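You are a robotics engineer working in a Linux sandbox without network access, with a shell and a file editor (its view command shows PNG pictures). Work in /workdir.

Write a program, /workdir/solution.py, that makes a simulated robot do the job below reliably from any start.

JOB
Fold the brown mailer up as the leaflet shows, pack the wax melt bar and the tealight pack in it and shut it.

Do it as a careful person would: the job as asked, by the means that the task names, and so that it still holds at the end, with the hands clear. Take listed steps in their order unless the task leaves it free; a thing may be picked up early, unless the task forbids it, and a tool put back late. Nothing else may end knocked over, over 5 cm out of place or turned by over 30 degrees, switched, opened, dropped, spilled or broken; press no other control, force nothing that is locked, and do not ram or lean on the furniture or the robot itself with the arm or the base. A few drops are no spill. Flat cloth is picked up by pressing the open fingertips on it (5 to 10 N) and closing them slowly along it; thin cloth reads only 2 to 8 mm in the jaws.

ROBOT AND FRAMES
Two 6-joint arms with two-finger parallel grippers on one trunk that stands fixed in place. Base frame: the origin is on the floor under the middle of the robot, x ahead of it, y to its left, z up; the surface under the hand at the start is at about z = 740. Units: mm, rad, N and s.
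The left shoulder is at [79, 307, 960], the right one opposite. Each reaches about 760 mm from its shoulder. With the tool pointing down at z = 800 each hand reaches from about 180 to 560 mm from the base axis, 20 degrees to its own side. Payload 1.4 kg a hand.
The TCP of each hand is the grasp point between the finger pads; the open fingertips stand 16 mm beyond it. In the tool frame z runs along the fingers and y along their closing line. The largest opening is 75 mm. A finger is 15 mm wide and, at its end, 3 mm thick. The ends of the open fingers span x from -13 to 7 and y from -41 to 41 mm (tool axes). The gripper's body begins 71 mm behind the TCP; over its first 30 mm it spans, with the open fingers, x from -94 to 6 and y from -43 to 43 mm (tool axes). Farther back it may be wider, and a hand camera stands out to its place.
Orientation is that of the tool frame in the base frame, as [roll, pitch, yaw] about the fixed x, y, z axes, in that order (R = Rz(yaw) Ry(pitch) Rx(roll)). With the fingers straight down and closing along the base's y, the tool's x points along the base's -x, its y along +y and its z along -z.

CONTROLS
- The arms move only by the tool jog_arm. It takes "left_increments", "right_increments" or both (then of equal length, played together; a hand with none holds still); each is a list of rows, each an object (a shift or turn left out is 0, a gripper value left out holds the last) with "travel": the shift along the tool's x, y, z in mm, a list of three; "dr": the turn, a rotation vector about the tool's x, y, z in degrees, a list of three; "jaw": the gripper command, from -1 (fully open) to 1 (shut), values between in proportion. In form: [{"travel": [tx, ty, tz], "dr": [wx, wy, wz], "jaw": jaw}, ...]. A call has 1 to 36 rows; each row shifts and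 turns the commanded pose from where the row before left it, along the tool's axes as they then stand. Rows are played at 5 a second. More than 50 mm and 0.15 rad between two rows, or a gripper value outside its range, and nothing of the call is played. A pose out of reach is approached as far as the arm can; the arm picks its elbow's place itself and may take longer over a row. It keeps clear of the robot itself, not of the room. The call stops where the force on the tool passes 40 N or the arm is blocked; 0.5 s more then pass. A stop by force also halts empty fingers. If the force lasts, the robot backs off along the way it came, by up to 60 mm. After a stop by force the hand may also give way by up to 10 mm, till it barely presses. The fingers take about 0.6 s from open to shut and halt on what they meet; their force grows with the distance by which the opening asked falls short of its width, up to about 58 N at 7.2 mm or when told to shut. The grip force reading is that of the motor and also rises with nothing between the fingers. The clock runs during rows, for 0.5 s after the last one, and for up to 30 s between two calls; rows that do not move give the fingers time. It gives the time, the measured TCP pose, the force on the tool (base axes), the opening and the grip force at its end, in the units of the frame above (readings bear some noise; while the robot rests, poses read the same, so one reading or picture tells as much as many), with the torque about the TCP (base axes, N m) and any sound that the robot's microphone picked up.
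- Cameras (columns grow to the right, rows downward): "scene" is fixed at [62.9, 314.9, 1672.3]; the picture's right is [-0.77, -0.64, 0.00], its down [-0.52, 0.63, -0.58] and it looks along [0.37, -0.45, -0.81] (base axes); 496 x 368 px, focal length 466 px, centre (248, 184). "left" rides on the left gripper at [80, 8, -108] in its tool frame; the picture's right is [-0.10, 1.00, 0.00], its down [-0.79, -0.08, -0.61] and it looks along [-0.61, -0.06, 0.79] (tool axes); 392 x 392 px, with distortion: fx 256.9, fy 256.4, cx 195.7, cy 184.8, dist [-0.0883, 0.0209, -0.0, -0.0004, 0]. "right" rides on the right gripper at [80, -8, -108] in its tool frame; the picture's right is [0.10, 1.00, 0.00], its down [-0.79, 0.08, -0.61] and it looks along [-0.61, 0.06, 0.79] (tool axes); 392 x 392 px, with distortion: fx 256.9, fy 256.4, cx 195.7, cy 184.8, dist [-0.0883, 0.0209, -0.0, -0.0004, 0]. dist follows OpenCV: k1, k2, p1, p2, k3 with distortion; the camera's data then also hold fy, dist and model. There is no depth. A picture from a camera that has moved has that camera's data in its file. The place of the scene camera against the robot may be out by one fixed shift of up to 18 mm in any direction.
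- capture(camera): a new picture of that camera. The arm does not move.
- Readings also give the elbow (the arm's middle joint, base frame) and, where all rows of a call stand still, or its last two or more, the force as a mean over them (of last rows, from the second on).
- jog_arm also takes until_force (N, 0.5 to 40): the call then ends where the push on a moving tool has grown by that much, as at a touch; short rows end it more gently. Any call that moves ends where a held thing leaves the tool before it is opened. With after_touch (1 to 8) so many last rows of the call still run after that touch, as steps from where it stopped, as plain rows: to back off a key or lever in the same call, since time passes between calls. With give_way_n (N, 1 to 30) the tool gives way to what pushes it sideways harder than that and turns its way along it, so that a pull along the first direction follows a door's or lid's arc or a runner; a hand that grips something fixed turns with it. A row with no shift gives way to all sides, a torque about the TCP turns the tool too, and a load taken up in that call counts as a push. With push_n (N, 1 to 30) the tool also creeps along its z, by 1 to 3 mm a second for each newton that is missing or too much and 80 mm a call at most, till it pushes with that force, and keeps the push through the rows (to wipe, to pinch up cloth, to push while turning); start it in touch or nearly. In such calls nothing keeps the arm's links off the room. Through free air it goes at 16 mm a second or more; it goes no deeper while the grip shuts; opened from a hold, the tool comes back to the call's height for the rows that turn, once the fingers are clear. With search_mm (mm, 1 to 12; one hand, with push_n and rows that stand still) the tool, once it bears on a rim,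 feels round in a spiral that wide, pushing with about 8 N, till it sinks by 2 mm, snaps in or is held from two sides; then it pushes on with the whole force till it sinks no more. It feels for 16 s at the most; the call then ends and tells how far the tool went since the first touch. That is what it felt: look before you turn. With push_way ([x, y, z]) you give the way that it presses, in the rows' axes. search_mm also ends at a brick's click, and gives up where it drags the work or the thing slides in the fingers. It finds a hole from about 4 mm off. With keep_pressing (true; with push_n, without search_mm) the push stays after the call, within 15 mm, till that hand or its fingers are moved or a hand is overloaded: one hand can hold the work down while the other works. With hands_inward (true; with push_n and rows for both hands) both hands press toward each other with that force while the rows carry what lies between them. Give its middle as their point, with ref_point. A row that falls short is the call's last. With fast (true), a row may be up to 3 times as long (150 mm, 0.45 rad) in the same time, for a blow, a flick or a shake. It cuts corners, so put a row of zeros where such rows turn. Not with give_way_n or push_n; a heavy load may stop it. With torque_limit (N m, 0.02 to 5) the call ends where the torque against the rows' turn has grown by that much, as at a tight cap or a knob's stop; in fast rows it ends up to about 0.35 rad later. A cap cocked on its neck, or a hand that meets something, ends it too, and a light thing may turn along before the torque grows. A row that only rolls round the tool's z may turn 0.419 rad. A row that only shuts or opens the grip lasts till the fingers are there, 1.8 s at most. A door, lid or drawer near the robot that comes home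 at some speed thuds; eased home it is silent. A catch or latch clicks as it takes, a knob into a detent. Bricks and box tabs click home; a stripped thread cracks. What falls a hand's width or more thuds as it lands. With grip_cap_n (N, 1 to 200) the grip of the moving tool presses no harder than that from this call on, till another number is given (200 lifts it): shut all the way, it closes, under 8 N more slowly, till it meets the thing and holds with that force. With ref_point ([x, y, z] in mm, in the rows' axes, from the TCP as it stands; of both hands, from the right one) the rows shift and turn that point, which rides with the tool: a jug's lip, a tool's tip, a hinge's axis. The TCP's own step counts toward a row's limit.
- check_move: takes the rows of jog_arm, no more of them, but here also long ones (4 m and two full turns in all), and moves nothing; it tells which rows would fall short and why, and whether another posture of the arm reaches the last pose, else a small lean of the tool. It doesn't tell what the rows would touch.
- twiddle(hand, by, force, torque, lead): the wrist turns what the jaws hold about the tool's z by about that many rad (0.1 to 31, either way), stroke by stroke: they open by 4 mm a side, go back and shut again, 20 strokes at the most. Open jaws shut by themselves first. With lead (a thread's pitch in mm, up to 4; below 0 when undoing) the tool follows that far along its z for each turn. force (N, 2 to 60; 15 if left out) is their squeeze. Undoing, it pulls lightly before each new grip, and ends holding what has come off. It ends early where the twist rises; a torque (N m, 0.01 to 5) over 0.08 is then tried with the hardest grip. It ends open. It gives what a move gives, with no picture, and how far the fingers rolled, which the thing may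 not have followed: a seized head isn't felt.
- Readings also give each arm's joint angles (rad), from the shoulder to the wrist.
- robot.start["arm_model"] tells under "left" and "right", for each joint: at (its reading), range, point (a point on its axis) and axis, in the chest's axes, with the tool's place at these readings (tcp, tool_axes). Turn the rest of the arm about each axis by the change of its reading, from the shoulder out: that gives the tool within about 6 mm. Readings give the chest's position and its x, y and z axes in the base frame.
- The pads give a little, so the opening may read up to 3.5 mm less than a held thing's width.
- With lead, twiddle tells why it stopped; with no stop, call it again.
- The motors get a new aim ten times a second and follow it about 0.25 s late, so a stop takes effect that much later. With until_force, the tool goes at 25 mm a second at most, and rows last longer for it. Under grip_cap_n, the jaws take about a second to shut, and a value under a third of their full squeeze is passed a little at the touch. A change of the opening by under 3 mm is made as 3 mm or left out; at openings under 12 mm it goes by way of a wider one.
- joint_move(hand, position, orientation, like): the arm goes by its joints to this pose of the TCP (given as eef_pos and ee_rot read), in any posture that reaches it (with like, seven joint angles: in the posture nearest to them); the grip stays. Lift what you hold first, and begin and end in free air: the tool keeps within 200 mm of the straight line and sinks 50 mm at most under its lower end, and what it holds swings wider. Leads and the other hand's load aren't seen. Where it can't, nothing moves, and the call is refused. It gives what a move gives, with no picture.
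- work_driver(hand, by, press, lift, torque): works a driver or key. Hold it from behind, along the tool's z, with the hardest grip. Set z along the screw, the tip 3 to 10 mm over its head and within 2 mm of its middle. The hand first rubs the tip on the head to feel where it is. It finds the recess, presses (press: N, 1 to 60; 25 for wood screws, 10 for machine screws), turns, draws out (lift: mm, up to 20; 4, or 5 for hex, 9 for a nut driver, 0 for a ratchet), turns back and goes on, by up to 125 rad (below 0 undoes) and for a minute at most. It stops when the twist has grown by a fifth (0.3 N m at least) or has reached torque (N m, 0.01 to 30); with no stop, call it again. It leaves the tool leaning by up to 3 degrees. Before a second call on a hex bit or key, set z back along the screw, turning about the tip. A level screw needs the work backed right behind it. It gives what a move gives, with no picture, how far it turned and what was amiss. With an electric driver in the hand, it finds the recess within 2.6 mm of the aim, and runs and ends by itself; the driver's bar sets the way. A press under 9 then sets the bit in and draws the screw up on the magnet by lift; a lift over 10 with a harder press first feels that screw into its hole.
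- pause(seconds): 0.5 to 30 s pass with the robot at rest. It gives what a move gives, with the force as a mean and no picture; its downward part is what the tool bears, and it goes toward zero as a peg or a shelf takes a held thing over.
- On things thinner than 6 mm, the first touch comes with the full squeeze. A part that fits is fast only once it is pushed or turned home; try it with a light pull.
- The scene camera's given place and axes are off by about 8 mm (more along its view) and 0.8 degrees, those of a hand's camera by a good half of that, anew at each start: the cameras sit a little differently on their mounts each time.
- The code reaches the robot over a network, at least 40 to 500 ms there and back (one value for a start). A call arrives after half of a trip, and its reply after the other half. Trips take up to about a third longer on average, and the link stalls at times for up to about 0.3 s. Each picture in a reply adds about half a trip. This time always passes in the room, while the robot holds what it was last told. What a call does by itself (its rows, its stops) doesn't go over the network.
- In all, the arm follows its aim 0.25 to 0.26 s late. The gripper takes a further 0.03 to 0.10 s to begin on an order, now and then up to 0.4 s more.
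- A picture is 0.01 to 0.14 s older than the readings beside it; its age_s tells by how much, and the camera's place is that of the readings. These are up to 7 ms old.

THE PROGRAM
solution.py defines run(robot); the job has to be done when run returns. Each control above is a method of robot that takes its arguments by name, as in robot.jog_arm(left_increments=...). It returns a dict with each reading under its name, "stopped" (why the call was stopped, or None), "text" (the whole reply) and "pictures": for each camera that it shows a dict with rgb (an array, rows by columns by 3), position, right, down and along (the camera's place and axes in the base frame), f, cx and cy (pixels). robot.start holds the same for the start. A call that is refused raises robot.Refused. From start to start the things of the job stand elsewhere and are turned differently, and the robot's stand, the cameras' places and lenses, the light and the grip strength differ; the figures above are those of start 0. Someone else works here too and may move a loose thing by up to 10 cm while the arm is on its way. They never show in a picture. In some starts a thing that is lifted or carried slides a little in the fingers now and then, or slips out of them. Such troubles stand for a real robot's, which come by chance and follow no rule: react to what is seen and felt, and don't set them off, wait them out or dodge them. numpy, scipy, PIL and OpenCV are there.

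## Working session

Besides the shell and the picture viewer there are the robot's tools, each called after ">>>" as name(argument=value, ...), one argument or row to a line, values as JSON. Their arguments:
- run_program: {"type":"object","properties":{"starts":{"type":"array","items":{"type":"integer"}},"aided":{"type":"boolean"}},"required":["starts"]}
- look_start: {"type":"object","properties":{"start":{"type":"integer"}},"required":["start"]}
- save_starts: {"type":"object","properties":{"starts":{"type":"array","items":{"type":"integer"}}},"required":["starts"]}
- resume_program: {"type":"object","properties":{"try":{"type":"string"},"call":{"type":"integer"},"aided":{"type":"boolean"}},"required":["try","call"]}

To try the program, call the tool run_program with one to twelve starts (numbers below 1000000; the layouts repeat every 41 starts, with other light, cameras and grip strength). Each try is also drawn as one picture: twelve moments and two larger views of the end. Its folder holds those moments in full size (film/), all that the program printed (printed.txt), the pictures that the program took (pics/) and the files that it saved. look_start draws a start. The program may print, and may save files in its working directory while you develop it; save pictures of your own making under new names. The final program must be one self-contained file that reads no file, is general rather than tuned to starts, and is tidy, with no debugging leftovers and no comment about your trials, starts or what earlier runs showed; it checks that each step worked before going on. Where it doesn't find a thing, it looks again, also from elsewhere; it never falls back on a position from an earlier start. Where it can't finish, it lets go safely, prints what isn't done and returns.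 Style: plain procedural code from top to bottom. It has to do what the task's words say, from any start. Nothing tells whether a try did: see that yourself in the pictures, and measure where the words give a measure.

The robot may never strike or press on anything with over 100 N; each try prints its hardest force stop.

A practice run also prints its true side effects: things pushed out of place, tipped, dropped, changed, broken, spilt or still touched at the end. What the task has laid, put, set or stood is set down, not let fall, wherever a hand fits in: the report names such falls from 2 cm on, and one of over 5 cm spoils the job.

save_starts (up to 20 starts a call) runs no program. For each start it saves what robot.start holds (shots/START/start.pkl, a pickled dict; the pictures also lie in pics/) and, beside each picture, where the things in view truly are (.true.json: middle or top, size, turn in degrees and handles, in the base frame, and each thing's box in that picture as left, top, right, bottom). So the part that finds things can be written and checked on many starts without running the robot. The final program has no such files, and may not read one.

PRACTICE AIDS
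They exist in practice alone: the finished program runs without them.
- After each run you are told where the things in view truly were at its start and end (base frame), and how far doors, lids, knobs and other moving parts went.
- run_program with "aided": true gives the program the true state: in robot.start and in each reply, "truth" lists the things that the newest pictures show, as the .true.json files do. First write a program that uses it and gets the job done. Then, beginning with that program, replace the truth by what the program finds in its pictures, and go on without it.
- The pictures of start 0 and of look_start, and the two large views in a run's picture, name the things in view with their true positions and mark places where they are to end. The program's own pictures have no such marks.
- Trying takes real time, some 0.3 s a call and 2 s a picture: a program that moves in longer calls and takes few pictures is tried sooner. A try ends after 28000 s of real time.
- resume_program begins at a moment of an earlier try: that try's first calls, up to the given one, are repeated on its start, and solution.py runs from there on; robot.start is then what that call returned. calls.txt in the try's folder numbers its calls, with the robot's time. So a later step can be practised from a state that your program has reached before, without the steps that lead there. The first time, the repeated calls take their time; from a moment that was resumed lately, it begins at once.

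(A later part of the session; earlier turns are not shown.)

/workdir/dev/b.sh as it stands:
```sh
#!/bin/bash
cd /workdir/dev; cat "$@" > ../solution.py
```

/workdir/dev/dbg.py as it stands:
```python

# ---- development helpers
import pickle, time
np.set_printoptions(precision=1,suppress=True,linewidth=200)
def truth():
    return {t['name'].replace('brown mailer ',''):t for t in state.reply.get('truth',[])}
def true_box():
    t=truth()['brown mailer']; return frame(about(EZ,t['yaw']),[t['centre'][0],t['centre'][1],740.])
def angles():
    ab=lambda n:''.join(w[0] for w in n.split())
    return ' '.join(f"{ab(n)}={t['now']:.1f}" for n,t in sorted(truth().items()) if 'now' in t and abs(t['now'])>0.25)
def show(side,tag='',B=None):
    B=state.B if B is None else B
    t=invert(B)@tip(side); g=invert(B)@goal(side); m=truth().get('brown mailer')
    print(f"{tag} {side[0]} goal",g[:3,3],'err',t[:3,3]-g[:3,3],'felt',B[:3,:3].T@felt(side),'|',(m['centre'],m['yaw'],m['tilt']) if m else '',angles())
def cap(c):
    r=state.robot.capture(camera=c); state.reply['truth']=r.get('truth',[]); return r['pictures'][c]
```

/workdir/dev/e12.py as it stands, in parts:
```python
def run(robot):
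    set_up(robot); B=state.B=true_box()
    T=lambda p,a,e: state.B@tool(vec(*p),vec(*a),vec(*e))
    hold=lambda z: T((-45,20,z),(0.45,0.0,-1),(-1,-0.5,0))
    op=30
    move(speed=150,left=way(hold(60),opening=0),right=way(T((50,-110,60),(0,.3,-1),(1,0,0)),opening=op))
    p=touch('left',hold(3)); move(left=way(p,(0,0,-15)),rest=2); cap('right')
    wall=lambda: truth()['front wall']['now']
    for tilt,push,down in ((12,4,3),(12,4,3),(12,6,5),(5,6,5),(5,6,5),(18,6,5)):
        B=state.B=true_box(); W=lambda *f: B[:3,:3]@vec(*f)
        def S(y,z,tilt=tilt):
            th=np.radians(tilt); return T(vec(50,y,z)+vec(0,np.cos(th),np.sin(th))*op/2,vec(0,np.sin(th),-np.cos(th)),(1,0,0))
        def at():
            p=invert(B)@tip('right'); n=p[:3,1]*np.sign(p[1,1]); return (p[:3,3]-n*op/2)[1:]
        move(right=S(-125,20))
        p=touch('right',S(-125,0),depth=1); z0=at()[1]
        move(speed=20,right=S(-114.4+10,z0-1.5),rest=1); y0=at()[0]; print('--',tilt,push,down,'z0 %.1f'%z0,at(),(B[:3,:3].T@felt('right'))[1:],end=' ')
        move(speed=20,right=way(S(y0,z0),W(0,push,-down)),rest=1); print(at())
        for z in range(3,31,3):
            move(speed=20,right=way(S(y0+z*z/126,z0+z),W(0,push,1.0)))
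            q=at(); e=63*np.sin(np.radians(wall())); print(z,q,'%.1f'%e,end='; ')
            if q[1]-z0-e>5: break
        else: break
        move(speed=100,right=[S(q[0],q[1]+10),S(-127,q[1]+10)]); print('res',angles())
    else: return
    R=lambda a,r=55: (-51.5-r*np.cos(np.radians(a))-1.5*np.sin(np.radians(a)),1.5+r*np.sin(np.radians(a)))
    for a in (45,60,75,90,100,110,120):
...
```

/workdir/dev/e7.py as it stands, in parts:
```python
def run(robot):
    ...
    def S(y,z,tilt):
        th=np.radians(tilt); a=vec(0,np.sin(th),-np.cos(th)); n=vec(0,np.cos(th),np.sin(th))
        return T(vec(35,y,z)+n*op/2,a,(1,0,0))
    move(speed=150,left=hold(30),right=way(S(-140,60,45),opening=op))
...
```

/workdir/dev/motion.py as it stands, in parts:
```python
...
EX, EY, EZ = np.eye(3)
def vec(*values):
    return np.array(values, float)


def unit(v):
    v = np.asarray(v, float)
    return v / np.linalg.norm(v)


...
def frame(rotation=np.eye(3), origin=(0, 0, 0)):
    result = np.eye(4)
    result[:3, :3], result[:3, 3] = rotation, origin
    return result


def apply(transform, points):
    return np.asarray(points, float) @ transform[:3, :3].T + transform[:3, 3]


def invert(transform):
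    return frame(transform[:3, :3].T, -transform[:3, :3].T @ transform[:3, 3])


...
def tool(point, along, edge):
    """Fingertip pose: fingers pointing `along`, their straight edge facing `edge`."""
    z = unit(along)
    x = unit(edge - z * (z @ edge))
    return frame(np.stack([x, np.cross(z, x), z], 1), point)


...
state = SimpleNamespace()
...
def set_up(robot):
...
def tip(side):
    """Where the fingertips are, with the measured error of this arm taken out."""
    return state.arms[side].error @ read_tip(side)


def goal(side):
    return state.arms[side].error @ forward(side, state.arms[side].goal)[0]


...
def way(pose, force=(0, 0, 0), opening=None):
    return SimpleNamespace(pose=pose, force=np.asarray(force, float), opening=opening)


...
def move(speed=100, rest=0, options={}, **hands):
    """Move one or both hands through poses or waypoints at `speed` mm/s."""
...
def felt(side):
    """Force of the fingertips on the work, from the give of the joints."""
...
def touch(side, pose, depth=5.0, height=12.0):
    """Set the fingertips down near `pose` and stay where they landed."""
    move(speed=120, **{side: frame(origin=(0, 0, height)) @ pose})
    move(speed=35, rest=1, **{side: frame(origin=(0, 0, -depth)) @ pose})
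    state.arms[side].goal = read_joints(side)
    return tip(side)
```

>>> run_program(
  starts=[35],
  aided=true,
)

```text
start 35: the program ran to its end; ended at 64 s after 47 calls; force stops 0; side effects: order box is still touched; picture: runs/020_start35/film.png
truly, at the start (base frame, mm): brown mailer middle [486.0, 11.0, 741.0], turned -92.0 degrees; wax melt bar middle [470.0, 294.0, 749.0], turned -107.0 degrees; brown mailer inside top [490.0, 10.0, 743.0], turned -92.0 degrees; tealight pack middle [482.0, -339.0, 749.0], turned -95.0 degrees; brown mailer left front ear middle [407.0, 120.0, 741.0], turned to -0.0 degrees (shut 90.0, open 0.0); brown mailer front wall middle [403.0, 13.0, 741.0], turned to 0.0 degrees (shut 90.0, open 0.0); brown mailer left outer wall middle [489.0, 130.0, 741.0], turned to -0.0 degrees (shut 90.0, open 0.0); brown mailer left wall top middle [490.0, 165.0, 741.0], turned to -0.0 degrees (shut 90.0, open 0.0); brown mailer left inner wall middle [491.0, 199.0, 741.0], turned to -0.0 degrees (shut 90.0, open 0.0); brown mailer right front ear middle [401.0, -95.0, 741.0], turned to -0.0 degrees (shut 90.0, open 0.0); brown mailer left back ear middle [570.0, 116.0, 741.0], turned to 0.0 degrees (shut 90.0, open 0.0); brown mailer back wall middle [569.0, 8.0, 741.0], turned to -0.0 degrees (shut 90.0, open 0.0); brown mailer right outer wall middle [482.0, -109.0, 741.0], turned to -0.0 degrees (shut 90.0, open 0.0); brown mailer right wall top middle [481.0, -144.0, 741.0], turned to -0.0 degrees (shut 90.0, open 0.0); brown mailer right back ear middle [564.0, -99.0, 741.0], turned to 0.0 degrees (shut 90.0, open 0.0); brown mailer right inner wall middle [480.0, -178.0, 741.0], turned to -0.0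 degrees (shut 90.0, open 0.0)
truly, at the end (base frame, mm): brown mailer middle [486.0, 10.0, 741.0], turned -92.0 degrees; wax melt bar middle [470.0, 294.0, 749.0], turned -107.0 degrees; brown mailer inside top [490.0, 10.0, 743.0], turned -92.0 degrees; tealight pack middle [482.0, -339.0, 749.0], turned -95.0 degrees; brown mailer left outer wall middle [489.0, 130.0, 741.0], turned to 0.0 degrees (shut 90.0, open 0.0); brown mailer back wall middle [569.0, 8.0, 741.0], turned to 0.0 degrees (shut 90.0, open 0.0); brown mailer left back ear middle [571.0, 116.0, 741.0], turned to 0.0 degrees (shut 90.0, open 0.0); brown mailer front wall middle [403.0, 13.0, 742.0], turned to -0.0 degrees (shut 90.0, open 0.0); brown mailer right front ear middle [401.0, -95.0, 742.0], turned to 0.0 degrees (shut 90.0, open 0.0); brown mailer left wall top middle [490.0, 165.0, 742.0], turned to -0.0 degrees (shut 90.0, open 0.0); brown mailer left front ear middle [407.0, 120.0, 741.0], turned to 0.0 degrees (shut 90.0, open 0.0); brown mailer left inner wall middle [491.0, 199.0, 742.0], turned to -0.0 degrees (shut 90.0, open 0.0); brown mailer left lid wing middle [653.0, 106.0, 741.0], turned to 0.0 degrees (shut 90.0, open 0.0); brown mailer lid middle [650.0, 6.0, 741.0], turned to -0.0 degrees (shut 90.0, open 0.0); brown mailer right outer wall middle [482.0, -109.0, 742.0], turned to -0.0 degrees (shut 90.0, open 0.0); brown mailer right back ear middle [564.0, -99.0, 742.0], turned to 0.0 degrees (shut 90.0, open 0.0)
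truly, parts that move: brown mailer left front ear turns from 90 (shut) to 0 (open) degrees: -0 at the start, -0 to -0 on the way, 0 at the end; brown mailer front wall turns from 90 (shut) to 0 (open) degrees: 0 at the start, 0 to 0 on the way, -0 at the end; brown mailer left outer wall turns from 90 (shut) to 0 (open) degrees: -0 at the start, -0 to -0 on the way, 0 at the end; brown mailer left wall top turns from 90 (shut) to 0 (open) degrees: -0 at the start, -0 to -0 on the way, -0 at the end; brown mailer left inner wall turns from 90 (shut) to 0 (open) degrees: -0 at the start, -0 to -0 on the way, -0 at the end; brown mailer right front ear turns from 90 (shut) to 0 (open) degrees: -0 at the start, -0 to -0 on the way, 0 at the end; brown mailer left back ear turns from 90 (shut) to 0 (open) degrees: 0 at the start, 0 to 0 on the way, 0 at the end; brown mailer back wall turns from 90 (shut) to 0 (open) degrees: -0 at the start, -0 to -0 on the way, 0 at the end
-- 12 4 3 z0 1.4 [-103.     4.7] [ 0.4 -3.4] [-86.    5.9]
3 [-79.1  10.6] -0.0; res 
-- 12 4 3 z0 1.4 [-102.1    3.5] [-0.1 -2.2] [-86.5   3.7]
3 [-77.4   9.3] -0.0; res 
-- 12 6 5 z0 2.1 [-103.7    5.3] [ 0.2 -3.3] [-79.2   8.4]
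3 [-68.2  16.3] 0.0; res 
-- 5 6 5 z0 1.0 [-104.    4.] [ 0.3 -3. ] [-73.1   5. ]
3 [-61.8  14.2] -0.0; STOP right hand out of reach, approached as far as the arm can: row 1 (row 1: the arm would meet the other arm; short by 8.0 mm and 0.035 rad)
res 
-- 5 6 5 z0 4.1 [-98.6  10.1] [-0.2 -2.8] [-63.2   9.2]
3 [-55.3  19.3] -0.0; STOP right hand out of reach, approached as far as the arm can: row 1 (row 1: the arm would meet the other arm; short by 14.0 mm and 0.087 rad)
res 
-- 18 6 5 z0 10.6 [-94.   21.9] [ 0.3 -5. ] [-65.7  22.8]
3 [-55.6  34.9] 0.0; res
```

```bash
cd /workdir/dev; python3 - <<'E'
s=open('e12.py').read()
old=s[s.index("        p=touch('right',S(-125,0),depth=1)"):s.index("        move(speed=20,right=way(S(y0,z0)")]
new='''        p=touch('right',S(-122,0),depth=4); z0=at()[1]
        move(speed=20,right=[way(p,W(0,1.5,-5)),way(S(-114.4+10,z0),W(0,2.5,-5))],rest=1); y0=at()[0]; print('--',tilt,push,down,'z0 %.1f'%z0,at(),(B[:3,:3].T@felt('right'))[1:],end=' ')
        if at()[1]>z0+2: print('over'); move(right=S(y0,20)); continue
'''
s=s.replace(old,new).replace("((12,4,3),(12,4,3),(12,6,5),(5,6,5),(5,6,5),(18,6,5))","((14,4,3),(14,4,3),(14,6,5),(10,6,5),(10,6,5),(18,6,5))").replace('op=30','op=50').replace('T((-45,20,z),(0.45,0.0,-1)','T((-55,20,z),(0.5,0.0,-1)')
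open('e12.py','w').write(s)
E
./b.sh motion.py dbg.py e12.py
```

```text
(no output)
```

>>> run_program(
  starts=[35],
  aided=true,
)

```text
start 35: the program ran to its end; ended at 74 s after 53 calls; force stops 0; side effects: order box is still touched; picture: runs/021_start35/film.png
truly, at the start (base frame, mm): brown mailer middle [486.0, 11.0, 741.0], turned -92.0 degrees; wax melt bar middle [470.0, 294.0, 749.0], turned -107.0 degrees; brown mailer inside top [490.0, 10.0, 743.0], turned -92.0 degrees; tealight pack middle [482.0, -339.0, 749.0], turned -95.0 degrees; brown mailer left front ear middle [407.0, 120.0, 741.0], turned to -0.0 degrees (shut 90.0, open 0.0); brown mailer front wall middle [403.0, 13.0, 741.0], turned to 0.0 degrees (shut 90.0, open 0.0); brown mailer left outer wall middle [489.0, 130.0, 741.0], turned to -0.0 degrees (shut 90.0, open 0.0); brown mailer left wall top middle [490.0, 165.0, 741.0], turned to -0.0 degrees (shut 90.0, open 0.0); brown mailer left inner wall middle [491.0, 199.0, 741.0], turned to -0.0 degrees (shut 90.0, open 0.0); brown mailer right front ear middle [401.0, -95.0, 741.0], turned to -0.0 degrees (shut 90.0, open 0.0); brown mailer left back ear middle [570.0, 116.0, 741.0], turned to 0.0 degrees (shut 90.0, open 0.0); brown mailer back wall middle [569.0, 8.0, 741.0], turned to -0.0 degrees (shut 90.0, open 0.0); brown mailer right outer wall middle [482.0, -109.0, 741.0], turned to -0.0 degrees (shut 90.0, open 0.0); brown mailer right wall top middle [481.0, -144.0, 741.0], turned to -0.0 degrees (shut 90.0, open 0.0); brown mailer right back ear middle [564.0, -99.0, 741.0], turned to 0.0 degrees (shut 90.0, open 0.0); brown mailer right inner wall middle [480.0, -178.0, 741.0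], turned to -0.0 degrees (shut 90.0, open 0.0)
truly, at the end (base frame, mm): brown mailer middle [498.0, 7.0, 741.0], turned -85.0 degrees; wax melt bar middle [470.0, 294.0, 749.0], turned -107.0 degrees; brown mailer inside top [502.0, 8.0, 743.0], turned -85.0 degrees; tealight pack middle [482.0, -339.0, 749.0], turned -95.0 degrees; brown mailer front wall middle [415.0, 0.0, 742.0], turned to -0.0 degrees (shut 90.0, open 0.0); brown mailer left outer wall middle [487.0, 127.0, 742.0], turned to 0.0 degrees (shut 90.0, open 0.0); brown mailer left back ear middle [569.0, 122.0, 742.0], turned to 0.0 degrees (shut 90.0, open 0.0); brown mailer right front ear middle [426.0, -107.0, 742.0], turned to 0.0 degrees (shut 90.0, open 0.0); brown mailer back wall middle [580.0, 15.0, 742.0], turned to 0.0 degrees (shut 90.0, open 0.0); brown mailer left wall top middle [484.0, 162.0, 742.0], turned to -0.0 degrees (shut 90.0, open 0.0); brown mailer left front ear middle [407.0, 107.0, 742.0], turned to 0.0 degrees (shut 90.0, open 0.0); brown mailer left inner wall middle [481.0, 195.0, 742.0], turned to -0.0 degrees (shut 90.0, open 0.0); brown mailer right outer wall middle [508.0, -112.0, 742.0], turned to 0.0 degrees (shut 90.0, open 0.0); brown mailer left lid wing middle [652.0, 122.0, 742.0], turned to 0.0 degrees (shut 90.0, open 0.0); brown mailer lid middle [661.0, 22.0, 742.0], turned to 0.0 degrees (shut 90.0, open 0.0); brown mailer right wall top middle [511.0, -147.0, 742.0], turned to 0.0 degrees (shut 90.0, open 0.0)
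truly, parts that move: brown mailer left front ear turns from 90 (shut) to 0 (open) degrees: -0 at the start, -0 to -0 on the way, 0 at the end; brown mailer front wall turns from 90 (shut) to 0 (open) degrees: 0 at the start, 0 to 1.3 on the way, -0 at the end; brown mailer left outer wall turns from 90 (shut) to 0 (open) degrees: -0 at the start, -0 to -0 on the way, 0 at the end; brown mailer left wall top turns from 90 (shut) to 0 (open) degrees: -0 at the start, -0 to -0 on the way, -0 at the end; brown mailer left inner wall turns from 90 (shut) to 0 (open) degrees: -0 at the start, -0 to -0 on the way, -0 at the end; brown mailer right front ear turns from 90 (shut) to 0 (open) degrees: -0 at the start, -0 to -0 on the way, 0 at the end; brown mailer left back ear turns from 90 (shut) to 0 (open) degrees: 0 at the start, 0 to 0 on the way, 0 at the end; brown mailer back wall turns from 90 (shut) to 0 (open) degrees: -0 at the start, -0 to -0 on the way, 0 at the end
-- 14 4 3 z0 0.5 [-120.6    0.5] [ 5.4 -8.3] [-121.1    1.2]
3 [-115.3    2.6] 0.0; 6 [-101.4   11.8] -0.0; res 
-- 14 4 3 z0 0.4 [-117.8    0.5] [ 4.8 -8.4] [-117.8    1.3]
3 [-115.1    2.4] 0.1; 6 [-113.8    5. ] 1.4; 9 [-97.   16.3] 1.1; res fw=1.0
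-- 14 6 5 z0 0.4 [-119.9    0.4] [ 5.4 -8.6] [-119.6    1.1]
3 [-111.4    4.1] 1.0; 6 [-86.4  17.6] 0.5; res fw=0.5
-- 10 6 5 z0 0.4 [-118.8    0.7] [ 4.7 -8. ] [-118.4    1. ]
3 [-113.1    2.9] 0.4; 6 [-84.3  19.7] -0.0; res 
-- 10 6 5 z0 0.3 [-119.9    0.2] [ 4.5 -7.3] [-119.3    1. ]
3 [-110.3    4.2] -0.0; 6 [-84.8  16.2] -0.0; res 
-- 18 6 5 z0 -0.1 [-121.2   -0.2] [ 5.9 -9.1] [-113.9    1.1]
3 [-103.9    8.7] -0.0; res
```

```bash
cd /workdir/dev; python3 - <<'E'
s=open('e12.py').read()
old=s[s.index("        p=touch('right',S(-122,0),depth=4)"):s.index("        for z in range(3,31,3)")]
new='''        p=touch('right',S(-121,0),depth=4); z0=at()[1]; print('--',tilt,push,down,at(),end=' ')
        move(speed=20,right=[way(p,W(0,f,-down)) for f in np.linspace(0,2*down+1,6)],rest=1); y0=at()[0]; print(at(),(B[:3,:3].T@felt('right'))[1:],end=' ')
        if at()[1]>z0+2.5: print('over'); move(right=S(y0,20)); continue
        move(speed=20,right=way(S(y0,z0),W(0,push,-2)),rest=1); print(at())
'''
s=s.replace(old,new).replace("((14,4,3),(14,4,3),(14,6,5),(10,6,5),(10,6,5),(18,6,5))","((14,4,4),(14,4,4),(14,6,5),(8,4,4),(8,6,5),(18,6,5))").replace('op=50','op=60').replace("(0,0,-15)","(0,0,-24)")
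s=s.replace("(50,y,z)","(35,y,z)").replace("T((-55,20,z),(0.5,0.0,-1)","T((-35,30,z),(0.65,0.0,-1)")
open('e12.py','w').write(s)
E
./b.sh motion.py dbg.py e12.py
```

```text
(no output)
```

>>> run_program(
  starts=[35],
  aided=true,
)

```text
start 35: the program ran to its end; ended at 93 s after 73 calls; force stops 0; side effects: order box is still touched; picture: runs/022_start35/film.png
truly, at the start (base frame, mm): brown mailer middle [486.0, 11.0, 741.0], turned -92.0 degrees; wax melt bar middle [470.0, 294.0, 749.0], turned -107.0 degrees; brown mailer inside top [490.0, 10.0, 743.0], turned -92.0 degrees; tealight pack middle [482.0, -339.0, 749.0], turned -95.0 degrees; brown mailer left front ear middle [407.0, 120.0, 741.0], turned to -0.0 degrees (shut 90.0, open 0.0); brown mailer front wall middle [403.0, 13.0, 741.0], turned to 0.0 degrees (shut 90.0, open 0.0); brown mailer left outer wall middle [489.0, 130.0, 741.0], turned to -0.0 degrees (shut 90.0, open 0.0); brown mailer left wall top middle [490.0, 165.0, 741.0], turned to -0.0 degrees (shut 90.0, open 0.0); brown mailer left inner wall middle [491.0, 199.0, 741.0], turned to -0.0 degrees (shut 90.0, open 0.0); brown mailer right front ear middle [401.0, -95.0, 741.0], turned to -0.0 degrees (shut 90.0, open 0.0); brown mailer left back ear middle [570.0, 116.0, 741.0], turned to 0.0 degrees (shut 90.0, open 0.0); brown mailer back wall middle [569.0, 8.0, 741.0], turned to -0.0 degrees (shut 90.0, open 0.0); brown mailer right outer wall middle [482.0, -109.0, 741.0], turned to -0.0 degrees (shut 90.0, open 0.0); brown mailer right wall top middle [481.0, -144.0, 741.0], turned to -0.0 degrees (shut 90.0, open 0.0); brown mailer right back ear middle [564.0, -99.0, 741.0],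 turned to 0.0 degrees (shut 90.0, open 0.0); brown mailer right inner wall middle [480.0, -178.0, 741.0], turned to -0.0 degrees (shut 90.0, open 0.0)
truly, at the end (base frame, mm): brown mailer middle [505.0, 8.0, 741.0], turned -81.0 degrees; wax melt bar middle [470.0, 294.0, 749.0], turned -107.0 degrees; brown mailer inside top [509.0, 9.0, 743.0], turned -81.0 degrees; tealight pack middle [482.0, -339.0, 749.0], turned -95.0 degrees; brown mailer back wall middle [588.0, 21.0, 742.0], turned to 0.0 degrees (shut 90.0, open 0.0); brown mailer front wall middle [424.0, -4.0, 742.0], turned to 0.1 degrees (shut 90.0, open 0.0); brown mailer left back ear middle [570.0, 127.0, 742.0], turned to 0.1 degrees (shut 90.0, open 0.0); brown mailer left outer wall middle [488.0, 127.0, 742.0], turned to 0.0 degrees (shut 90.0, open 0.0); brown mailer left wall top middle [482.0, 161.0, 742.0], turned to -0.0 degrees (shut 90.0, open 0.0); brown mailer right front ear middle [441.0, -110.0, 742.0], turned to 0.0 degrees (shut 90.0, open 0.0); brown mailer left front ear middle [409.0, 102.0, 742.0], turned to 0.0 degrees (shut 90.0, open 0.0); brown mailer lid middle [668.0, 33.0, 742.0], turned to -0.0 degrees (shut 90.0, open 0.0); brown mailer left lid wing middle [653.0, 131.0, 742.0], turned to 0.0 degrees (shut 90.0, open 0.0); brown mailer left inner wall middle [477.0, 195.0, 742.0], turned to -0.0 degrees (shut 90.0, open 0.0); brown mailer right back ear middle [602.0, -86.0, 742.0], turned to 0.0 degrees (shut 90.0, open 0.0); brown mailer right outer wall middle [523.0, -111.0, 742.0], turned to 0.1 degrees (shut 90.0, open 0.0)
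truly, parts that move: brown mailer left front ear turns from 90 (shut) to 0 (open) degrees: -0 at the start, -0 to -0 on the way, 0 at the end; brown mailer front wall turns from 90 (shut) to 0 (open) degrees: 0 at the start, 0 to 10 on the way, 0.1 at the end; brown mailer left outer wall turns from 90 (shut) to 0 (open) degrees: -0 at the start, -0 to -0 on the way, 0 at the end; brown mailer left wall top turns from 90 (shut) to 0 (open) degrees: -0 at the start, -0 to -0 on the way, -0 at the end; brown mailer left inner wall turns from 90 (shut) to 0 (open) degrees: -0 at the start, -0 to -0 on the way, -0 at the end; brown mailer right front ear turns from 90 (shut) to 0 (open) degrees: -0 at the start, -0 to -0 on the way, 0 at the end; brown mailer left back ear turns from 90 (shut) to 0 (open) degrees: 0 at the start, 0 to 0.1 on the way, 0.1 at the end; brown mailer back wall turns from 90 (shut) to 0 (open) degrees: -0 at the start, -0 to -0 on the way, 0 at the end
-- 14 4 4 [-121.2    0.9] [-112.5    0.7] [ 8.8 -6.9] [-113.2    0.9]
3 [-112.6    3.5] 1.5; 6 [-112.3    4.2] 2.1; 9 [-112.    5.] 2.6; 12 [-111.8    6.7] 4.3; 15 [-111.2    8.5] 6.0; 18 [-85.5  27. ] 0.5; res fw=0.5
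-- 14 4 4 [-120.4    0.5] [-117.4    0.5] [10.  -8.5] [-114.9    0.9]
3 [-114.2    4.2] 2.5; 6 [-114.2    4.8] 3.1; 9 [-114.1    5.5] 3.6; 12 [-113.8    6.9] 4.9; 15 [-97.6  20.5] 0.5; res fw=0.5
-- 14 6 5 [-117.     0.8] [-112.7    0.9] [12.1 -8.5] [-109.7    1.4]
3 [-108.8    4.9] 2.5; 6 [-108.5    6. ] 3.3; 9 [-108.3    6.3] 3.4; 12 [-73.6  25.1] 1.0; res fw=0.9
-- 8 4 4 [-119.4    0.9] [-115.9    0.7] [ 9.5 -8.2] [-115.3    1. ]
3 [-114.7    3.4] 2.3; 6 [-114.4    4.4] 2.9; 9 [-114.4    4.8] 3.4; 12 [-114.3    6.1] 4.5; 15 [-114.1    7.9] 6.3; 18 [-113.7   10.5] 8.9; 21 [-113.1   12.7] 10.9; 24 [-106.1   18.8] 0.1; res 
-- 8 6 5 [-119.9    0.9] [-113.6    0.9] [11.2 -8.7] [-114.3    1.2]
3 [-110.8    3.5] 0.1; 6 [-72.6  14.8] -0.0; res 
-- 18 6 5 [-118.9    0.1] [-105.1    0.5] [ 9.5 -4.6] [-105.1    0.8]
3 [-104.1    5. ] 3.4; 6 [-103.9    5.4] 3.5; 9 [-103.7    5.6] 3.7; 12 [-103.5    6. ] 4.1; 15 [-103.1    8.4] 6.4; 18 [-102.7   10.6] 8.7; 21 [-65.1  38.8] 0.1; res
```

```bash
cd /workdir/dev; cat > e13.py <<'E'
def run(robot):
    set_up(robot); B=state.B=true_box()
    T=lambda p,a,e: state.B@tool(vec(*p),vec(*a),vec(*e))
    X=28
    hold=lambda z: T((X,25,z),(0,-0.35,-1),(-1,0,0))
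    op=60
    move(speed=150,left=way(hold(60),opening=0),right=way(T((X,-95,60),(0,.2,-1),(-1,0,0)),opening=op))
    p=touch('left',hold(3)); move(left=way(p,(0,0,-24)),rest=2); cap('right')
    wall=lambda: truth()['front wall']['now']
    for tilt,push,down in ((9,7,4),(9,7,4),(9,9,4),(9,9,4),(9,11,4)):
        B=state.B=true_box(); W=lambda *f: B[:3,:3]@vec(*f)
        def S(y,z,tilt=tilt):
            th=np.radians(tilt); return T(vec(X,y,z)+vec(0,np.cos(th),np.sin(th))*op/2,vec(0,np.sin(th),-np.cos(th)),(-1,0,0))
        def at():
            p=invert(B)@tip('right'); n=p[:3,1]*np.sign(p[1,1]); return (p[:3,3]-n*op/2)[1:]
        move(right=S(-125,20))
        p=touch('right',S(-122,0),depth=4); z0=at()[1]; print('--',tilt,push,down,at(),end=' ')
        move(speed=20,right=[way(p,W(0,f,-down)) for f in np.linspace(0,2*down+1,6)],rest=1); y0=at()[0]; print(at(),(B[:3,:3].T@felt('right'))[1:],end=' ')
        if at()[1]>z0+2.5: print('over'); move(right=S(y0,20)); continue
        move(speed=20,right=way(S(y0,z0),W(0,push,-2)),rest=1); print(at())
        for z in range(3,34,3):
            move(speed=20,right=way(S(y0+z*z/126,z0+z),W(0,push,min(3.5,0.5+z*0.2))))
            q=at(); e=63*np.sin(np.radians(wall())); print(z,q,'%.1f'%e,end='; ')
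            if q[1]-z0-e>5: break
        if q[1]-z0-e>5: move(speed=100,right=[S(q[0],q[1]+10),S(-127,q[1]+10)])
        else: move(speed=100,right=[S(-127,q[1])])
        print('res',angles())
        if wall()>5: break
    else: return
    B=state.B=true_box()
    R=lambda a,r=50: (-51.5-r*np.cos(np.radians(a))-1.5*np.sin(np.radians(a)),1.5+r*np.sin(np.radians(a)))
    op=0
    move(right=[way(S(-135,30,45),opening=0),S(-125,3,45),S(-108,3,45)])
    F=lambda a,f=3: W(0,f*np.sin(np.radians(a)),f*np.cos(np.radians(a)))
    for a in (30,45,60,75,90,100,110,120):
        move(speed=50,right=[way(S(*R(a-10),tilt=45),F(a-10)),way(S(*R(a),tilt=45),F(a))],rest=1); w=wall(); f=(B[:3,:3].T@felt('right'))[1:]; q=at()
        move(speed=50,right=[S(*R(a-27),tilt=45)],rest=1); print(a,w,wall(),f,q-R(a))
    cap('right'); cap('scene'); robot.pause(seconds=20); cap('right'); print(angles())
E
./b.sh motion.py dbg.py e13.py
```

```text
(no output)
```

>>> run_program(
  starts=[34],
  aided=true,
)

```text
start 34: the program ran to its end; ended at 146 s after 89 calls; force stops 0; side effects: order box is still touched; order box front is still touched; picture: runs/023_start34/film.png
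truly, at the start (base frame, mm): brown mailer middle [362.0, -123.0, 741.0], turned -9.0 degrees; wax melt bar middle [370.0, 265.0, 749.0], turned -115.0 degrees; brown mailer inside top [363.0, -119.0, 743.0], turned -9.0 degrees; tealight pack middle [404.0, -362.0, 749.0], turned -70.0 degrees; brown mailer left lid wing middle [289.0, 55.0, 741.0], turned to 0.0 degrees (shut 90.0, open 0.0); brown mailer left back ear middle [268.0, -26.0, 741.0], turned to 0.0 degrees (shut 90.0, open 0.0); brown mailer lid middle [387.0, 40.0, 741.0], turned to -0.0 degrees (shut 90.0, open 0.0); brown mailer back wall middle [375.0, -41.0, 741.0], turned to -0.0 degrees (shut 90.0, open 0.0); brown mailer left outer wall middle [244.0, -104.0, 741.0], turned to -0.0 degrees (shut 90.0, open 0.0); brown mailer left wall top middle [209.0, -99.0, 741.0], turned to -0.0 degrees (shut 90.0, open 0.0); brown mailer tuck flap middle [399.0, 117.0, 741.0], turned to -0.0 degrees (shut 90.0, open 0.0); brown mailer left inner wall middle [176.0, -94.0, 741.0], turned to -0.0 degrees (shut 90.0, open 0.0); brown mailer right lid wing middle [486.0, 24.0, 741.0], turned to 0.0 degrees (shut 90.0, open 0.0); brown mailer left front ear middle [244.0, -187.0, 741.0], turned to -0.0 degrees (shut 90.0, open 0.0); brown mailer right back ear middle [481.0, -59.0, 741.0], turned to 0.0 degrees (shut 90.0, open 0.0); brown mailer front wall middle [350.0, -204.0, 741.0], turned to 0.0 degrees (shut 90.0, open 0.0)
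truly, at the end (base frame, mm): brown mailer middle [363.0, -121.0, 741.0], turned -9.0 degrees; wax melt bar middle [370.0, 265.0, 749.0], turned -115.0 degrees; brown mailer inside top [363.0, -117.0, 743.0], turned -9.0 degrees; tealight pack middle [404.0, -362.0, 749.0], turned -70.0 degrees; brown mailer front wall middle [355.0, -172.0, 773.0], turned to 89.2 degrees (shut 90.0, open 0.0); brown mailer back wall middle [375.0, -39.0, 742.0], turned to 0.0 degrees (shut 90.0, open 0.0); brown mailer right front ear middle [461.0, -189.0, 772.0], turned to 0.0 degrees (shut 90.0, open 0.0); brown mailer right back ear middle [481.0, -57.0, 742.0], turned to 0.0 degrees (shut 90.0, open 0.0); brown mailer right outer wall middle [481.0, -139.0, 742.0], turned to 0.0 degrees (shut 90.0, open 0.0); brown mailer right wall top middle [516.0, -145.0, 742.0], turned to -0.0 degrees (shut 90.0, open 0.0); brown mailer lid middle [388.0, 42.0, 742.0], turned to -0.0 degrees (shut 90.0, open 0.0); brown mailer left front ear middle [249.0, -156.0, 772.0], turned to 0.0 degrees (shut 90.0, open 0.0); brown mailer left back ear middle [269.0, -24.0, 742.0], turned to 0.0 degrees (shut 90.0, open 0.0); brown mailer right lid wing middle [487.0, 26.0, 742.0], turned to -0.0 degrees (shut 90.0, open 0.0); brown mailer left outer wall middle [244.0, -103.0, 742.0], turned to 0.0 degrees (shut 90.0, open 0.0); brown mailer right inner wall middle [549.0, -150.0, 742.0], turned to -0.0 degrees (shut 90.0, open 0.0)
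truly, parts that move: brown mailer left lid wing turns from 90 (shut) to 0 (open) degrees: 0 at the start, 0 to 0 on the way, 0 at the end; brown mailer left back ear turns from 90 (shut) to 0 (open) degrees: 0 at the start, 0 to 0 on the way, 0 at the end; brown mailer lid turns from 90 (shut) to 0 (open) degrees: -0 at the start, -0 to -0 on the way, -0 at the end; brown mailer back wall turns from 90 (shut) to 0 (open) degrees: -0 at the start, -0 to -0 on the way, 0 at the end; brown mailer left outer wall turns from 90 (shut) to 0 (open) degrees: -0 at the start, -0 to -0 on the way, 0 at the end; brown mailer left wall top turns from 90 (shut) to 0 (open) degrees: -0 at the start, -0 to -0 on the way, -0 at the end; brown mailer tuck flap turns from 90 (shut) to 0 (open) degrees: -0 at the start, -0 to -0 on the way, -0 at the end; brown mailer left inner wall turns from 90 (shut) to 0 (open) degrees: -0 at the start, -0 to -0 on the way, -0 at the end
-- 9 7 4 [-122.1   -1. ] [-119.    -0.9] [ 9.3 -9.6] [-109.6   -0.2]
3 [-109.1    2.6] 1.9; 6 [-109.1    3.4] 2.5; 9 [-109.1    7.3] 6.3; 12 [-108.6   10.6] 9.5; 15 [-82.9  23.6] 0.0; res 
-- 9 7 4 [-120.2   -0.8] [-117.2   -0.6] [10.3 -8.8] [-109.6   -0.1]
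3 [-109.2    2.4] 1.5; 6 [-109.1    5.5] 4.6; 9 [-108.5    9.4] 8.6; 12 [-108.4   10.7] 9.6; 15 [-94.6  19.5] 0.1; res 
-- 9 9 4 [-119.2   -0.5] [-116.    -0.7] [10.2 -8.8] [-108.4   -0.1]
3 [-108.2    1. ] 0.1; 6 [-108.3    4.5] 3.6; 9 [-107.6    8.3] 7.6; 12 [-107.4   11. ] 10.3; 15 [-106.8   15.3] 14.2; 18 [-105.9   17.2] 16.1; 21 [-67.1  31.4] 0.2; res 
-- 9 9 4 [-118.5   -0.8] [-115.1   -0.6] [10.2 -8.9] [-109.2   -0.1]
3 [-109.     0.8] 0.3; 6 [-108.6    5.2] 4.3; 9 [-108.3    9.3] 8.4; 12 [-108.    11.9] 10.9; 15 [-107.3   14.9] 14.2; 18 [-97.5  20.2] 0.1; res 
-- 9 11 4 [-119.7   -0.8] [-111.8   -0.6] [ 9.2 -7.9] [-108.1   -0.1]
3 [-107.6    0.9] 0.1; 6 [-107.6    4.7] 4.0; 9 [-107.1    8. ] 7.4; 12 [-106.7   11.4] 10.4; 15 [-105.9   15.1] 14.2; 18 [-105.5   17.4] 16.4; 21 [-104.1   22. ] 21.2; 24 [-102.5   25.9] 25.0; 27 [-100.1   31. ] 30.0; 30 [-48.8  42.9] 8.1; res fw=7.4
30 27.5 10.3 [ 7.9 -0.9] [-8.9 -1.9]
45 41.5 23.3 [ 6.8 -0.1] [-6.8 -1. ]
60 56.8 36.9 [5.4 0.4] [-2.8 -0.5]
75 69.6 49.0 [ 5.  -0.7] [-2.8 -3.7]
90 86.2 61.3 [ 5.5 -2.1] [-2.5 -2.4]
100 96.7 69.5 [ 5.4 -2.6] [-2.3 -2.9]
110 107.2 79.1 [ 6.4 -4.3] [-1.9 -1.3]
120 117.3 89.8 [ 6.6 -5.2] [-2.9 -2.1]
fw=89.2
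```

```bash
cd /workdir/dev; cat > steps.py <<'E'

# ---------------------------------------------------------------- the mailer's own frame

HALF_DEPTH, WALL = 51.5, 63.0


def sind(degrees):
    return np.sin(np.radians(degrees))


def cosd(degrees):
    return np.cos(np.radians(degrees))


def place(point, along, edge, force=(0, 0, 0), opening=None):
    """A waypoint given in the mailer's frame, mirrored along x for the other hand."""
    flip = vec(state.mirror, 1, 1)
    pose = state.box @ tool(flip * point, flip * along, flip * edge)
    return way(pose, state.box[:3, :3] @ (flip * force), opening)


def where(side):
    """The fingertips in the mailer's (mirrored) frame."""
    return apply(invert(state.box), tip(side)[:3, 3]) * vec(state.mirror, 1, 1)


def slope(degrees, end=-1):
    """Direction up a wall that stands at this angle; end is -1 at the front and +1 at the back."""
    return vec(0, end * cosd(degrees), sind(degrees))


def on_wall(x, degrees, radius, end=-1):
    return vec(x, end * HALF_DEPTH, 1.5) + radius * slope(degrees, end)


def hold_down(side, point, along, edge, force=24):
    move(speed=160, **{side: place(point + vec(0, 0, 3) - 70 * unit(along), along, edge, opening=0)})
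    landed = touch(side, place(point + vec(0, 0, 3), along, edge).pose)
    move(rest=1, **{side: way(landed, (0, 0, -force))})


def back_off(side, distance, opening=None):
    """Let the push die away, then draw the hand back along its fingers."""
    pose = goal(side)
    move(speed=140, **{side: [way(pose, opening=opening), way(pose, opening=opening), pose @ frame(origin=(0, 0, -distance))]})


def lift_front_edge(lead, push):
    x, gap, lean = 28, 60, 9

    def finger(point, degrees, force=(0, 0, 0)):
        return place(point + gap / 2 * vec(0, cosd(degrees), sind(degrees)), vec(0, sind(degrees), -cosd(degrees)), -EX, force, gap)

    def contact():
        return where(lead) - gap / 2 * vec(0, cosd(lean), sind(lean))

    start = vec(x, -HALF_DEPTH - WALL - 7, 0)
    move(speed=160, **{lead: finger(start + 30 * EZ, lean)})
    touch(lead, finger(start, lean).pose, depth=4)
    start = contact()
    move(speed=20, rest=1, **{lead: [finger(start, lean, (0, f, -4)) for f in np.linspace(0, 10, 6)]})
    edge = vec(x, contact()[1], start[2])
    move(speed=20, rest=1, **{lead: finger(edge, lean, (0, push - 2, -2))})
    edge = vec(x, contact()[1], start[2])
    print('edge', start, contact())

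    def at(degrees):
        return edge + WALL * (slope(degrees) - slope(0))

    def pushed(degrees):
        return -push * slope(degrees) + min(3.5, 0.5 + 0.2 * degrees) * slope(degrees + 90)

    move(speed=20, **{lead: [finger(at(a), lean + a / 2, pushed(a)) for a in range(0, 33, 4)]})
    miss = where(lead) - gap / 2 * vec(0, cosd(lean + 16), sind(lean + 16)) - at(32)
    print('lifted', miss, angles())
    move(speed=100, **{lead: [finger(at(32), lean + 16, pushed(32) / 2), finger(at(32), lean + 16), finger(at(32) + vec(0, -25, 5), lean + 16)]})
    print('set', angles())
    return miss[1] < 15


def push_wall(side, x, angles_, end, lean, radius=52):
    path = []
    for a in angles_:
        point = on_wall(x, a, radius, end) - 4 * slope(a + 90, end)
        path.append(place(point, -slope(lean(a), end), -EX, (2 + a / 50) * slope(a + 90, end), 0))
    move(speed=60, rest=1, **{side: path})


def pinch_pose(x, degrees, radius, force=(0, 0, 0), opening=None, lift=0):
    return place(on_wall(x, degrees, radius) + lift * EZ, -slope(degrees), -EX, force, opening)


def fold_walls(lead, other):
    look()
    move(speed=160, **{lead: place(vec(28, -130, 90), vec(0, .2, -1), -EX, opening=60), other: place(vec(28, 50, 90), vec(0, -.35, -1), -EX, opening=0)})
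    hold_down(other, vec(28, 25, 0), vec(0, -0.35, -1), -EX, 26)
    for push in (13, 15, 17):
        if lift_front_edge(lead, push):
            break
    look()
    move(**{lead: [place(vec(28, -135, 30), -slope(42), -EX, opening=0), place(vec(28, -126, 4), -slope(42), -EX), place(vec(28, -108, 4), -slope(42), -EX)]})
    push_wall(lead, 28, range(15, 65, 12), -1, lambda a: 42)
    print('pushed', angles())
    move(**{lead: place(on_wall(28, 30, 52) + vec(0, -40, 0), -slope(42), -EX)})
    back_off(other, 90)
    look()
    now = state.angles['front wall']; print('rest', angles())
    move(**{lead: [pinch_pose(35, now, 85, opening=26), pinch_pose(35, now, 30)]})
    move(rest=3, options=dict(grip_cap_n=200), **{lead: pinch_pose(35, now, 30, opening=0)})
    print('pinch', state.reply[lead + '_opening'], state.reply[lead + '_finger_force'], angles())
    move(speed=50, **{lead: pinch_pose(35, now - 10, 30, lift=25),
                      other: place(vec(0, 300, 90), -slope(34, 1), -EX, opening=70)})
    cap(other); t = truth(); print('tilted', angles(), t.get('brown mailer'), t.get('tuck flap'))
    under = lambda y, z, gap: place(vec(0, y, z) + gap / 2 * slope(124, 1), -slope(34, 1), -EX, opening=gap)
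    move(speed=80, **{other: [under(295, 6, 70), under(240, 6, 70)]})
    move(speed=60, rest=2, **{other: [under(240, 20, 30), under(240, 35, 0)]})
    print('flap', state.reply[other + '_opening'], angles()); cap(other); cap('scene')
    move(speed=50, **{lead: pinch_pose(35, now - 6, 30)})
    back_off(lead, 65, opening=26)
    move(**{lead: place(vec(25, -90, 90), -slope(56), -EX, opening=0)})
    hold_down(lead, vec(25, -12, 0), -slope(56), -EX)
    print('held', angles()); look()
    path = []
    for a in range(15, 80, 10):
        point = on_wall(0, a, WALL, 1) + 99.6 * slope(a + 10, 1) + 26 * slope(a + 12, 1)
        path.append(place(point, -slope(max(34, a + 12), 1), -EX, 1.0 * slope(a + 100, 1)))
    move(speed=80, **{other: path}); print('raised', angles())
    move(speed=80, **{other: path[-3]}); back_off(other, 60, opening=30); print('rest', angles()); look()
    now = state.angles['back wall']
    move(speed=160, **{other: [place(vec(-15, 260, 200), -slope(45, 1), -EX, opening=0), place(vec(-15, 230, 85), -slope(15, 1), -EX), place(on_wall(-15, now, 52, 1) + vec(0, 20, 5), -slope(15, 1), -EX)]})
    push_wall(other, -15, np.linspace(now, 120, 7), 1, lambda a: max(15, a - 75))
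    print('pushed', angles()); cap('scene')
    move(**{other: place(vec(-15, 100, 70), -slope(30, 1), -EX)})
    back_off(lead, 110); look(); print('rest', angles())
    now = state.angles['front wall']
    move(**{lead: [pinch_pose(35, now, 85, opening=26), pinch_pose(35, now, 25)]})
    move(rest=3, **{lead: pinch_pose(35, now, 25, opening=0)})
    for a in (60, 80, 100, 110, 120):
        move(speed=60, rest=1, **{lead: pinch_pose(35, a, 25, (0, 0, -7))}); print(a, angles(), truth()['brown mailer']['tilt'], state.reply[lead + '_opening'])
    cap('scene')
    move(speed=60, **{lead: pinch_pose(35, 92, 25)}); back_off(lead, 60, opening=26); cap(lead); print('end', angles())
E
cat >> dbg.py <<'E'
def look():
    state.box=state.B=true_box(); state.angles={n:t['now'] for n,t in truth().items() if 'now' in t}
E
cat > e14.py <<'E'
def run(robot):
    set_up(robot); state.mirror=1
    fold_walls('right','left')
E
./b.sh motion.py dbg.py steps.py e14.py
```

```text
(no output)
```

>>> run_program(
  starts=[34],
  aided=true,
)

```text
start 34: the program ran to its end; ended at 106 s after 50 calls; force stops 0; side effects: none; picture: runs/024_start34/film.png
truly, at the start (base frame, mm): brown mailer middle [362.0, -123.0, 741.0], turned -9.0 degrees; wax melt bar middle [370.0, 265.0, 749.0], turned -115.0 degrees; brown mailer inside top [363.0, -119.0, 743.0], turned -9.0 degrees; tealight pack middle [404.0, -362.0, 749.0], turned -70.0 degrees; brown mailer left lid wing middle [289.0, 55.0, 741.0], turned to 0.0 degrees (shut 90.0, open 0.0); brown mailer left back ear middle [268.0, -26.0, 741.0], turned to 0.0 degrees (shut 90.0, open 0.0); brown mailer lid middle [387.0, 40.0, 741.0], turned to -0.0 degrees (shut 90.0, open 0.0); brown mailer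 back wall middle [375.0, -41.0, 741.0], turned to -0.0 degrees (shut 90.0, open 0.0); brown mailer left outer wall middle [244.0, -104.0, 741.0], turned to -0.0 degrees (shut 90.0, open 0.0); brown mailer left wall top middle [209.0, -99.0, 741.0], turned to -0.0 degrees (shut 90.0, open 0.0); brown mailer tuck flap middle [399.0, 117.0, 741.0], turned to -0.0 degrees (shut 90.0, open 0.0); brown mailer left inner wall middle [176.0, -94.0, 741.0], turned to -0.0 degrees (shut 90.0, open 0.0); brown mailer right lid wing middle [486.0, 24.0, 741.0], turned to 0.0 degrees (shut 90.0, open 0.0); brown mailer left front ear middle [244.0, -187.0, 741.0], turned to -0.0 degrees (shut 90.0, open 0.0); brown mailer right back ear middle [481.0, -59.0, 741.0], turned to 0.0 degrees (shut 90.0, open 0.0); brown mailer front wall middle [350.0, -204.0, 741.0], turned to 0.0 degrees (shut 90.0, open 0.0)
truly, at the end (base frame, mm): brown mailer middle [353.0, -147.0, 742.0], turned -9.0 degrees; brown mailer inside top [354.0, -143.0, 743.0], turned -9.0 degrees; tealight pack middle [417.0, -362.0, 749.0], turned -73.0 degrees; brown mailer back wall middle [366.0, -65.0, 742.0], turned to -0.0 degrees (shut 90.0, open 0.0); brown mailer lid middle [380.0, 15.0, 741.0], turned to 0.0 degrees (shut 90.0, open 0.0); brown mailer front wall middle [340.0, -229.0, 742.0], turned to 1.6 degrees (shut 90.0, open 0.0); brown mailer right front ear middle [446.0, -245.0, 742.0], turned to 0.0 degrees (shut 90.0, open 0.0); brown mailer left lid wing middle [281.0, 31.0, 742.0], turned to 0.0 degrees (shut 90.0, open 0.0); brown mailer left back ear middle [260.0, -49.0, 742.0], turned to 0.0 degrees (shut 90.0, open 0.0); brown mailer right outer wall middle [471.0, -166.0, 742.0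], turned to 0.0 degrees (shut 90.0, open 0.0); brown mailer right lid wing middle [478.0, -1.0, 742.0], turned to 0.0 degrees (shut 90.0, open 0.0); brown mailer right back ear middle [472.0, -84.0, 742.0], turned to 0.0 degrees (shut 90.0, open 0.0); brown mailer tuck flap middle [392.0, 92.0, 742.0], turned to 0.0 degrees (shut 90.0, open 0.0); brown mailer right wall top middle [506.0, -172.0, 742.0], turned to 0.0 degrees (shut 90.0, open 0.0); brown mailer left outer wall middle [235.0, -128.0, 742.0], turned to 0.0 degrees (shut 90.0, open 0.0); brown mailer left front ear middle [234.0, -210.0, 742.0], turned to -0.0 degrees (shut 90.0, open 0.0)
truly, parts that move: brown mailer left lid wing turns from 90 (shut) to 0 (open) degrees: 0 at the start, 0 to 0 on the way, 0 at the end; brown mailer left back ear turns from 90 (shut) to 0 (open) degrees: 0 at the start, 0 to 0 on the way, 0 at the end; brown mailer lid turns from 90 (shut) to 0 (open) degrees: -0 at the start, -0 to -0 on the way, 0 at the end; brown mailer back wall turns from 90 (shut) to 0 (open) degrees: -0 at the start, -0.1 to -0 on the way, -0 at the end; brown mailer left outer wall turns from 90 (shut) to 0 (open) degrees: -0 at the start, -0 to -0 on the way, 0 at the end; brown mailer left wall top turns from 90 (shut) to 0 (open) degrees: -0 at the start, -0 to -0 on the way, -0 at the end; brown mailer tuck flap turns from 90 (shut) to 0 (open) degrees: -0 at the start, -0 to -0 on the way, 0 at the end; brown mailer left inner wall turns from 90 (shut) to 0 (open) degrees: -0 at the start, -0 to -0 on the way, -0 at the end
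edge [  27.3 -121.4   -0.9] [  27.9 -108.1    0.8]
lifted [ -0.6  -5.7 -13.2] fw=17.5
set fw=1.9
pushed fw=3.1
rest fw=3.1
STOP stopped in row 10 (right hand): the arm was blocked (forearm on something outside); the commanded pose is now the measured one
STOP stopped in row 7 (right hand): the arm was blocked (forearm on something outside); the commanded pose is now the measured one
pinch 0.0 43.6 fw=3.1
STOP stopped in row 25 (right hand): the arm was blocked; the commanded pose is now the measured one
tilted fw=3.1 {'name': 'brown mailer', 'centre': [362.0, -122.0, 742.0], 'size': [176.0, 103.0, 3.0], 'yaw': -9.0, 'tilt': 0, 'foot_top_z': [740.0, 743.0]} {'name': 'brown mailer tuck flap', 'centre': [400.0, 117.0, 742.0], 'handles': [[403.0, 137.0, 742.0]], 'moves': 'turns', 'axis': [0.99, -0.16, 0.0], 'pivot': [396.0, 89.0, 742.0], 'now': -0.0, 'shut_open': [90.0, 0.0]}
flap 0.0 fw=3.1
STOP stopped in row 10 (right hand): the arm was blocked (forearm on something outside); the commanded pose is now the measured one
held fw=3.1
raised fw=3.1
rest fw=3.1
pushed fw=3.1
rest fw=3.1
STOP stopped in row 1 (right hand): the arm was blocked (forearm on something outside); the commanded pose is now the measured one
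60 fw=0.5 0 0.0
80 fw=1.6 0 0.0
100 fw=1.6 0 0.0
110 fw=1.6 0 0.0
120 fw=1.6 0 0.0
end fw=1.6
```

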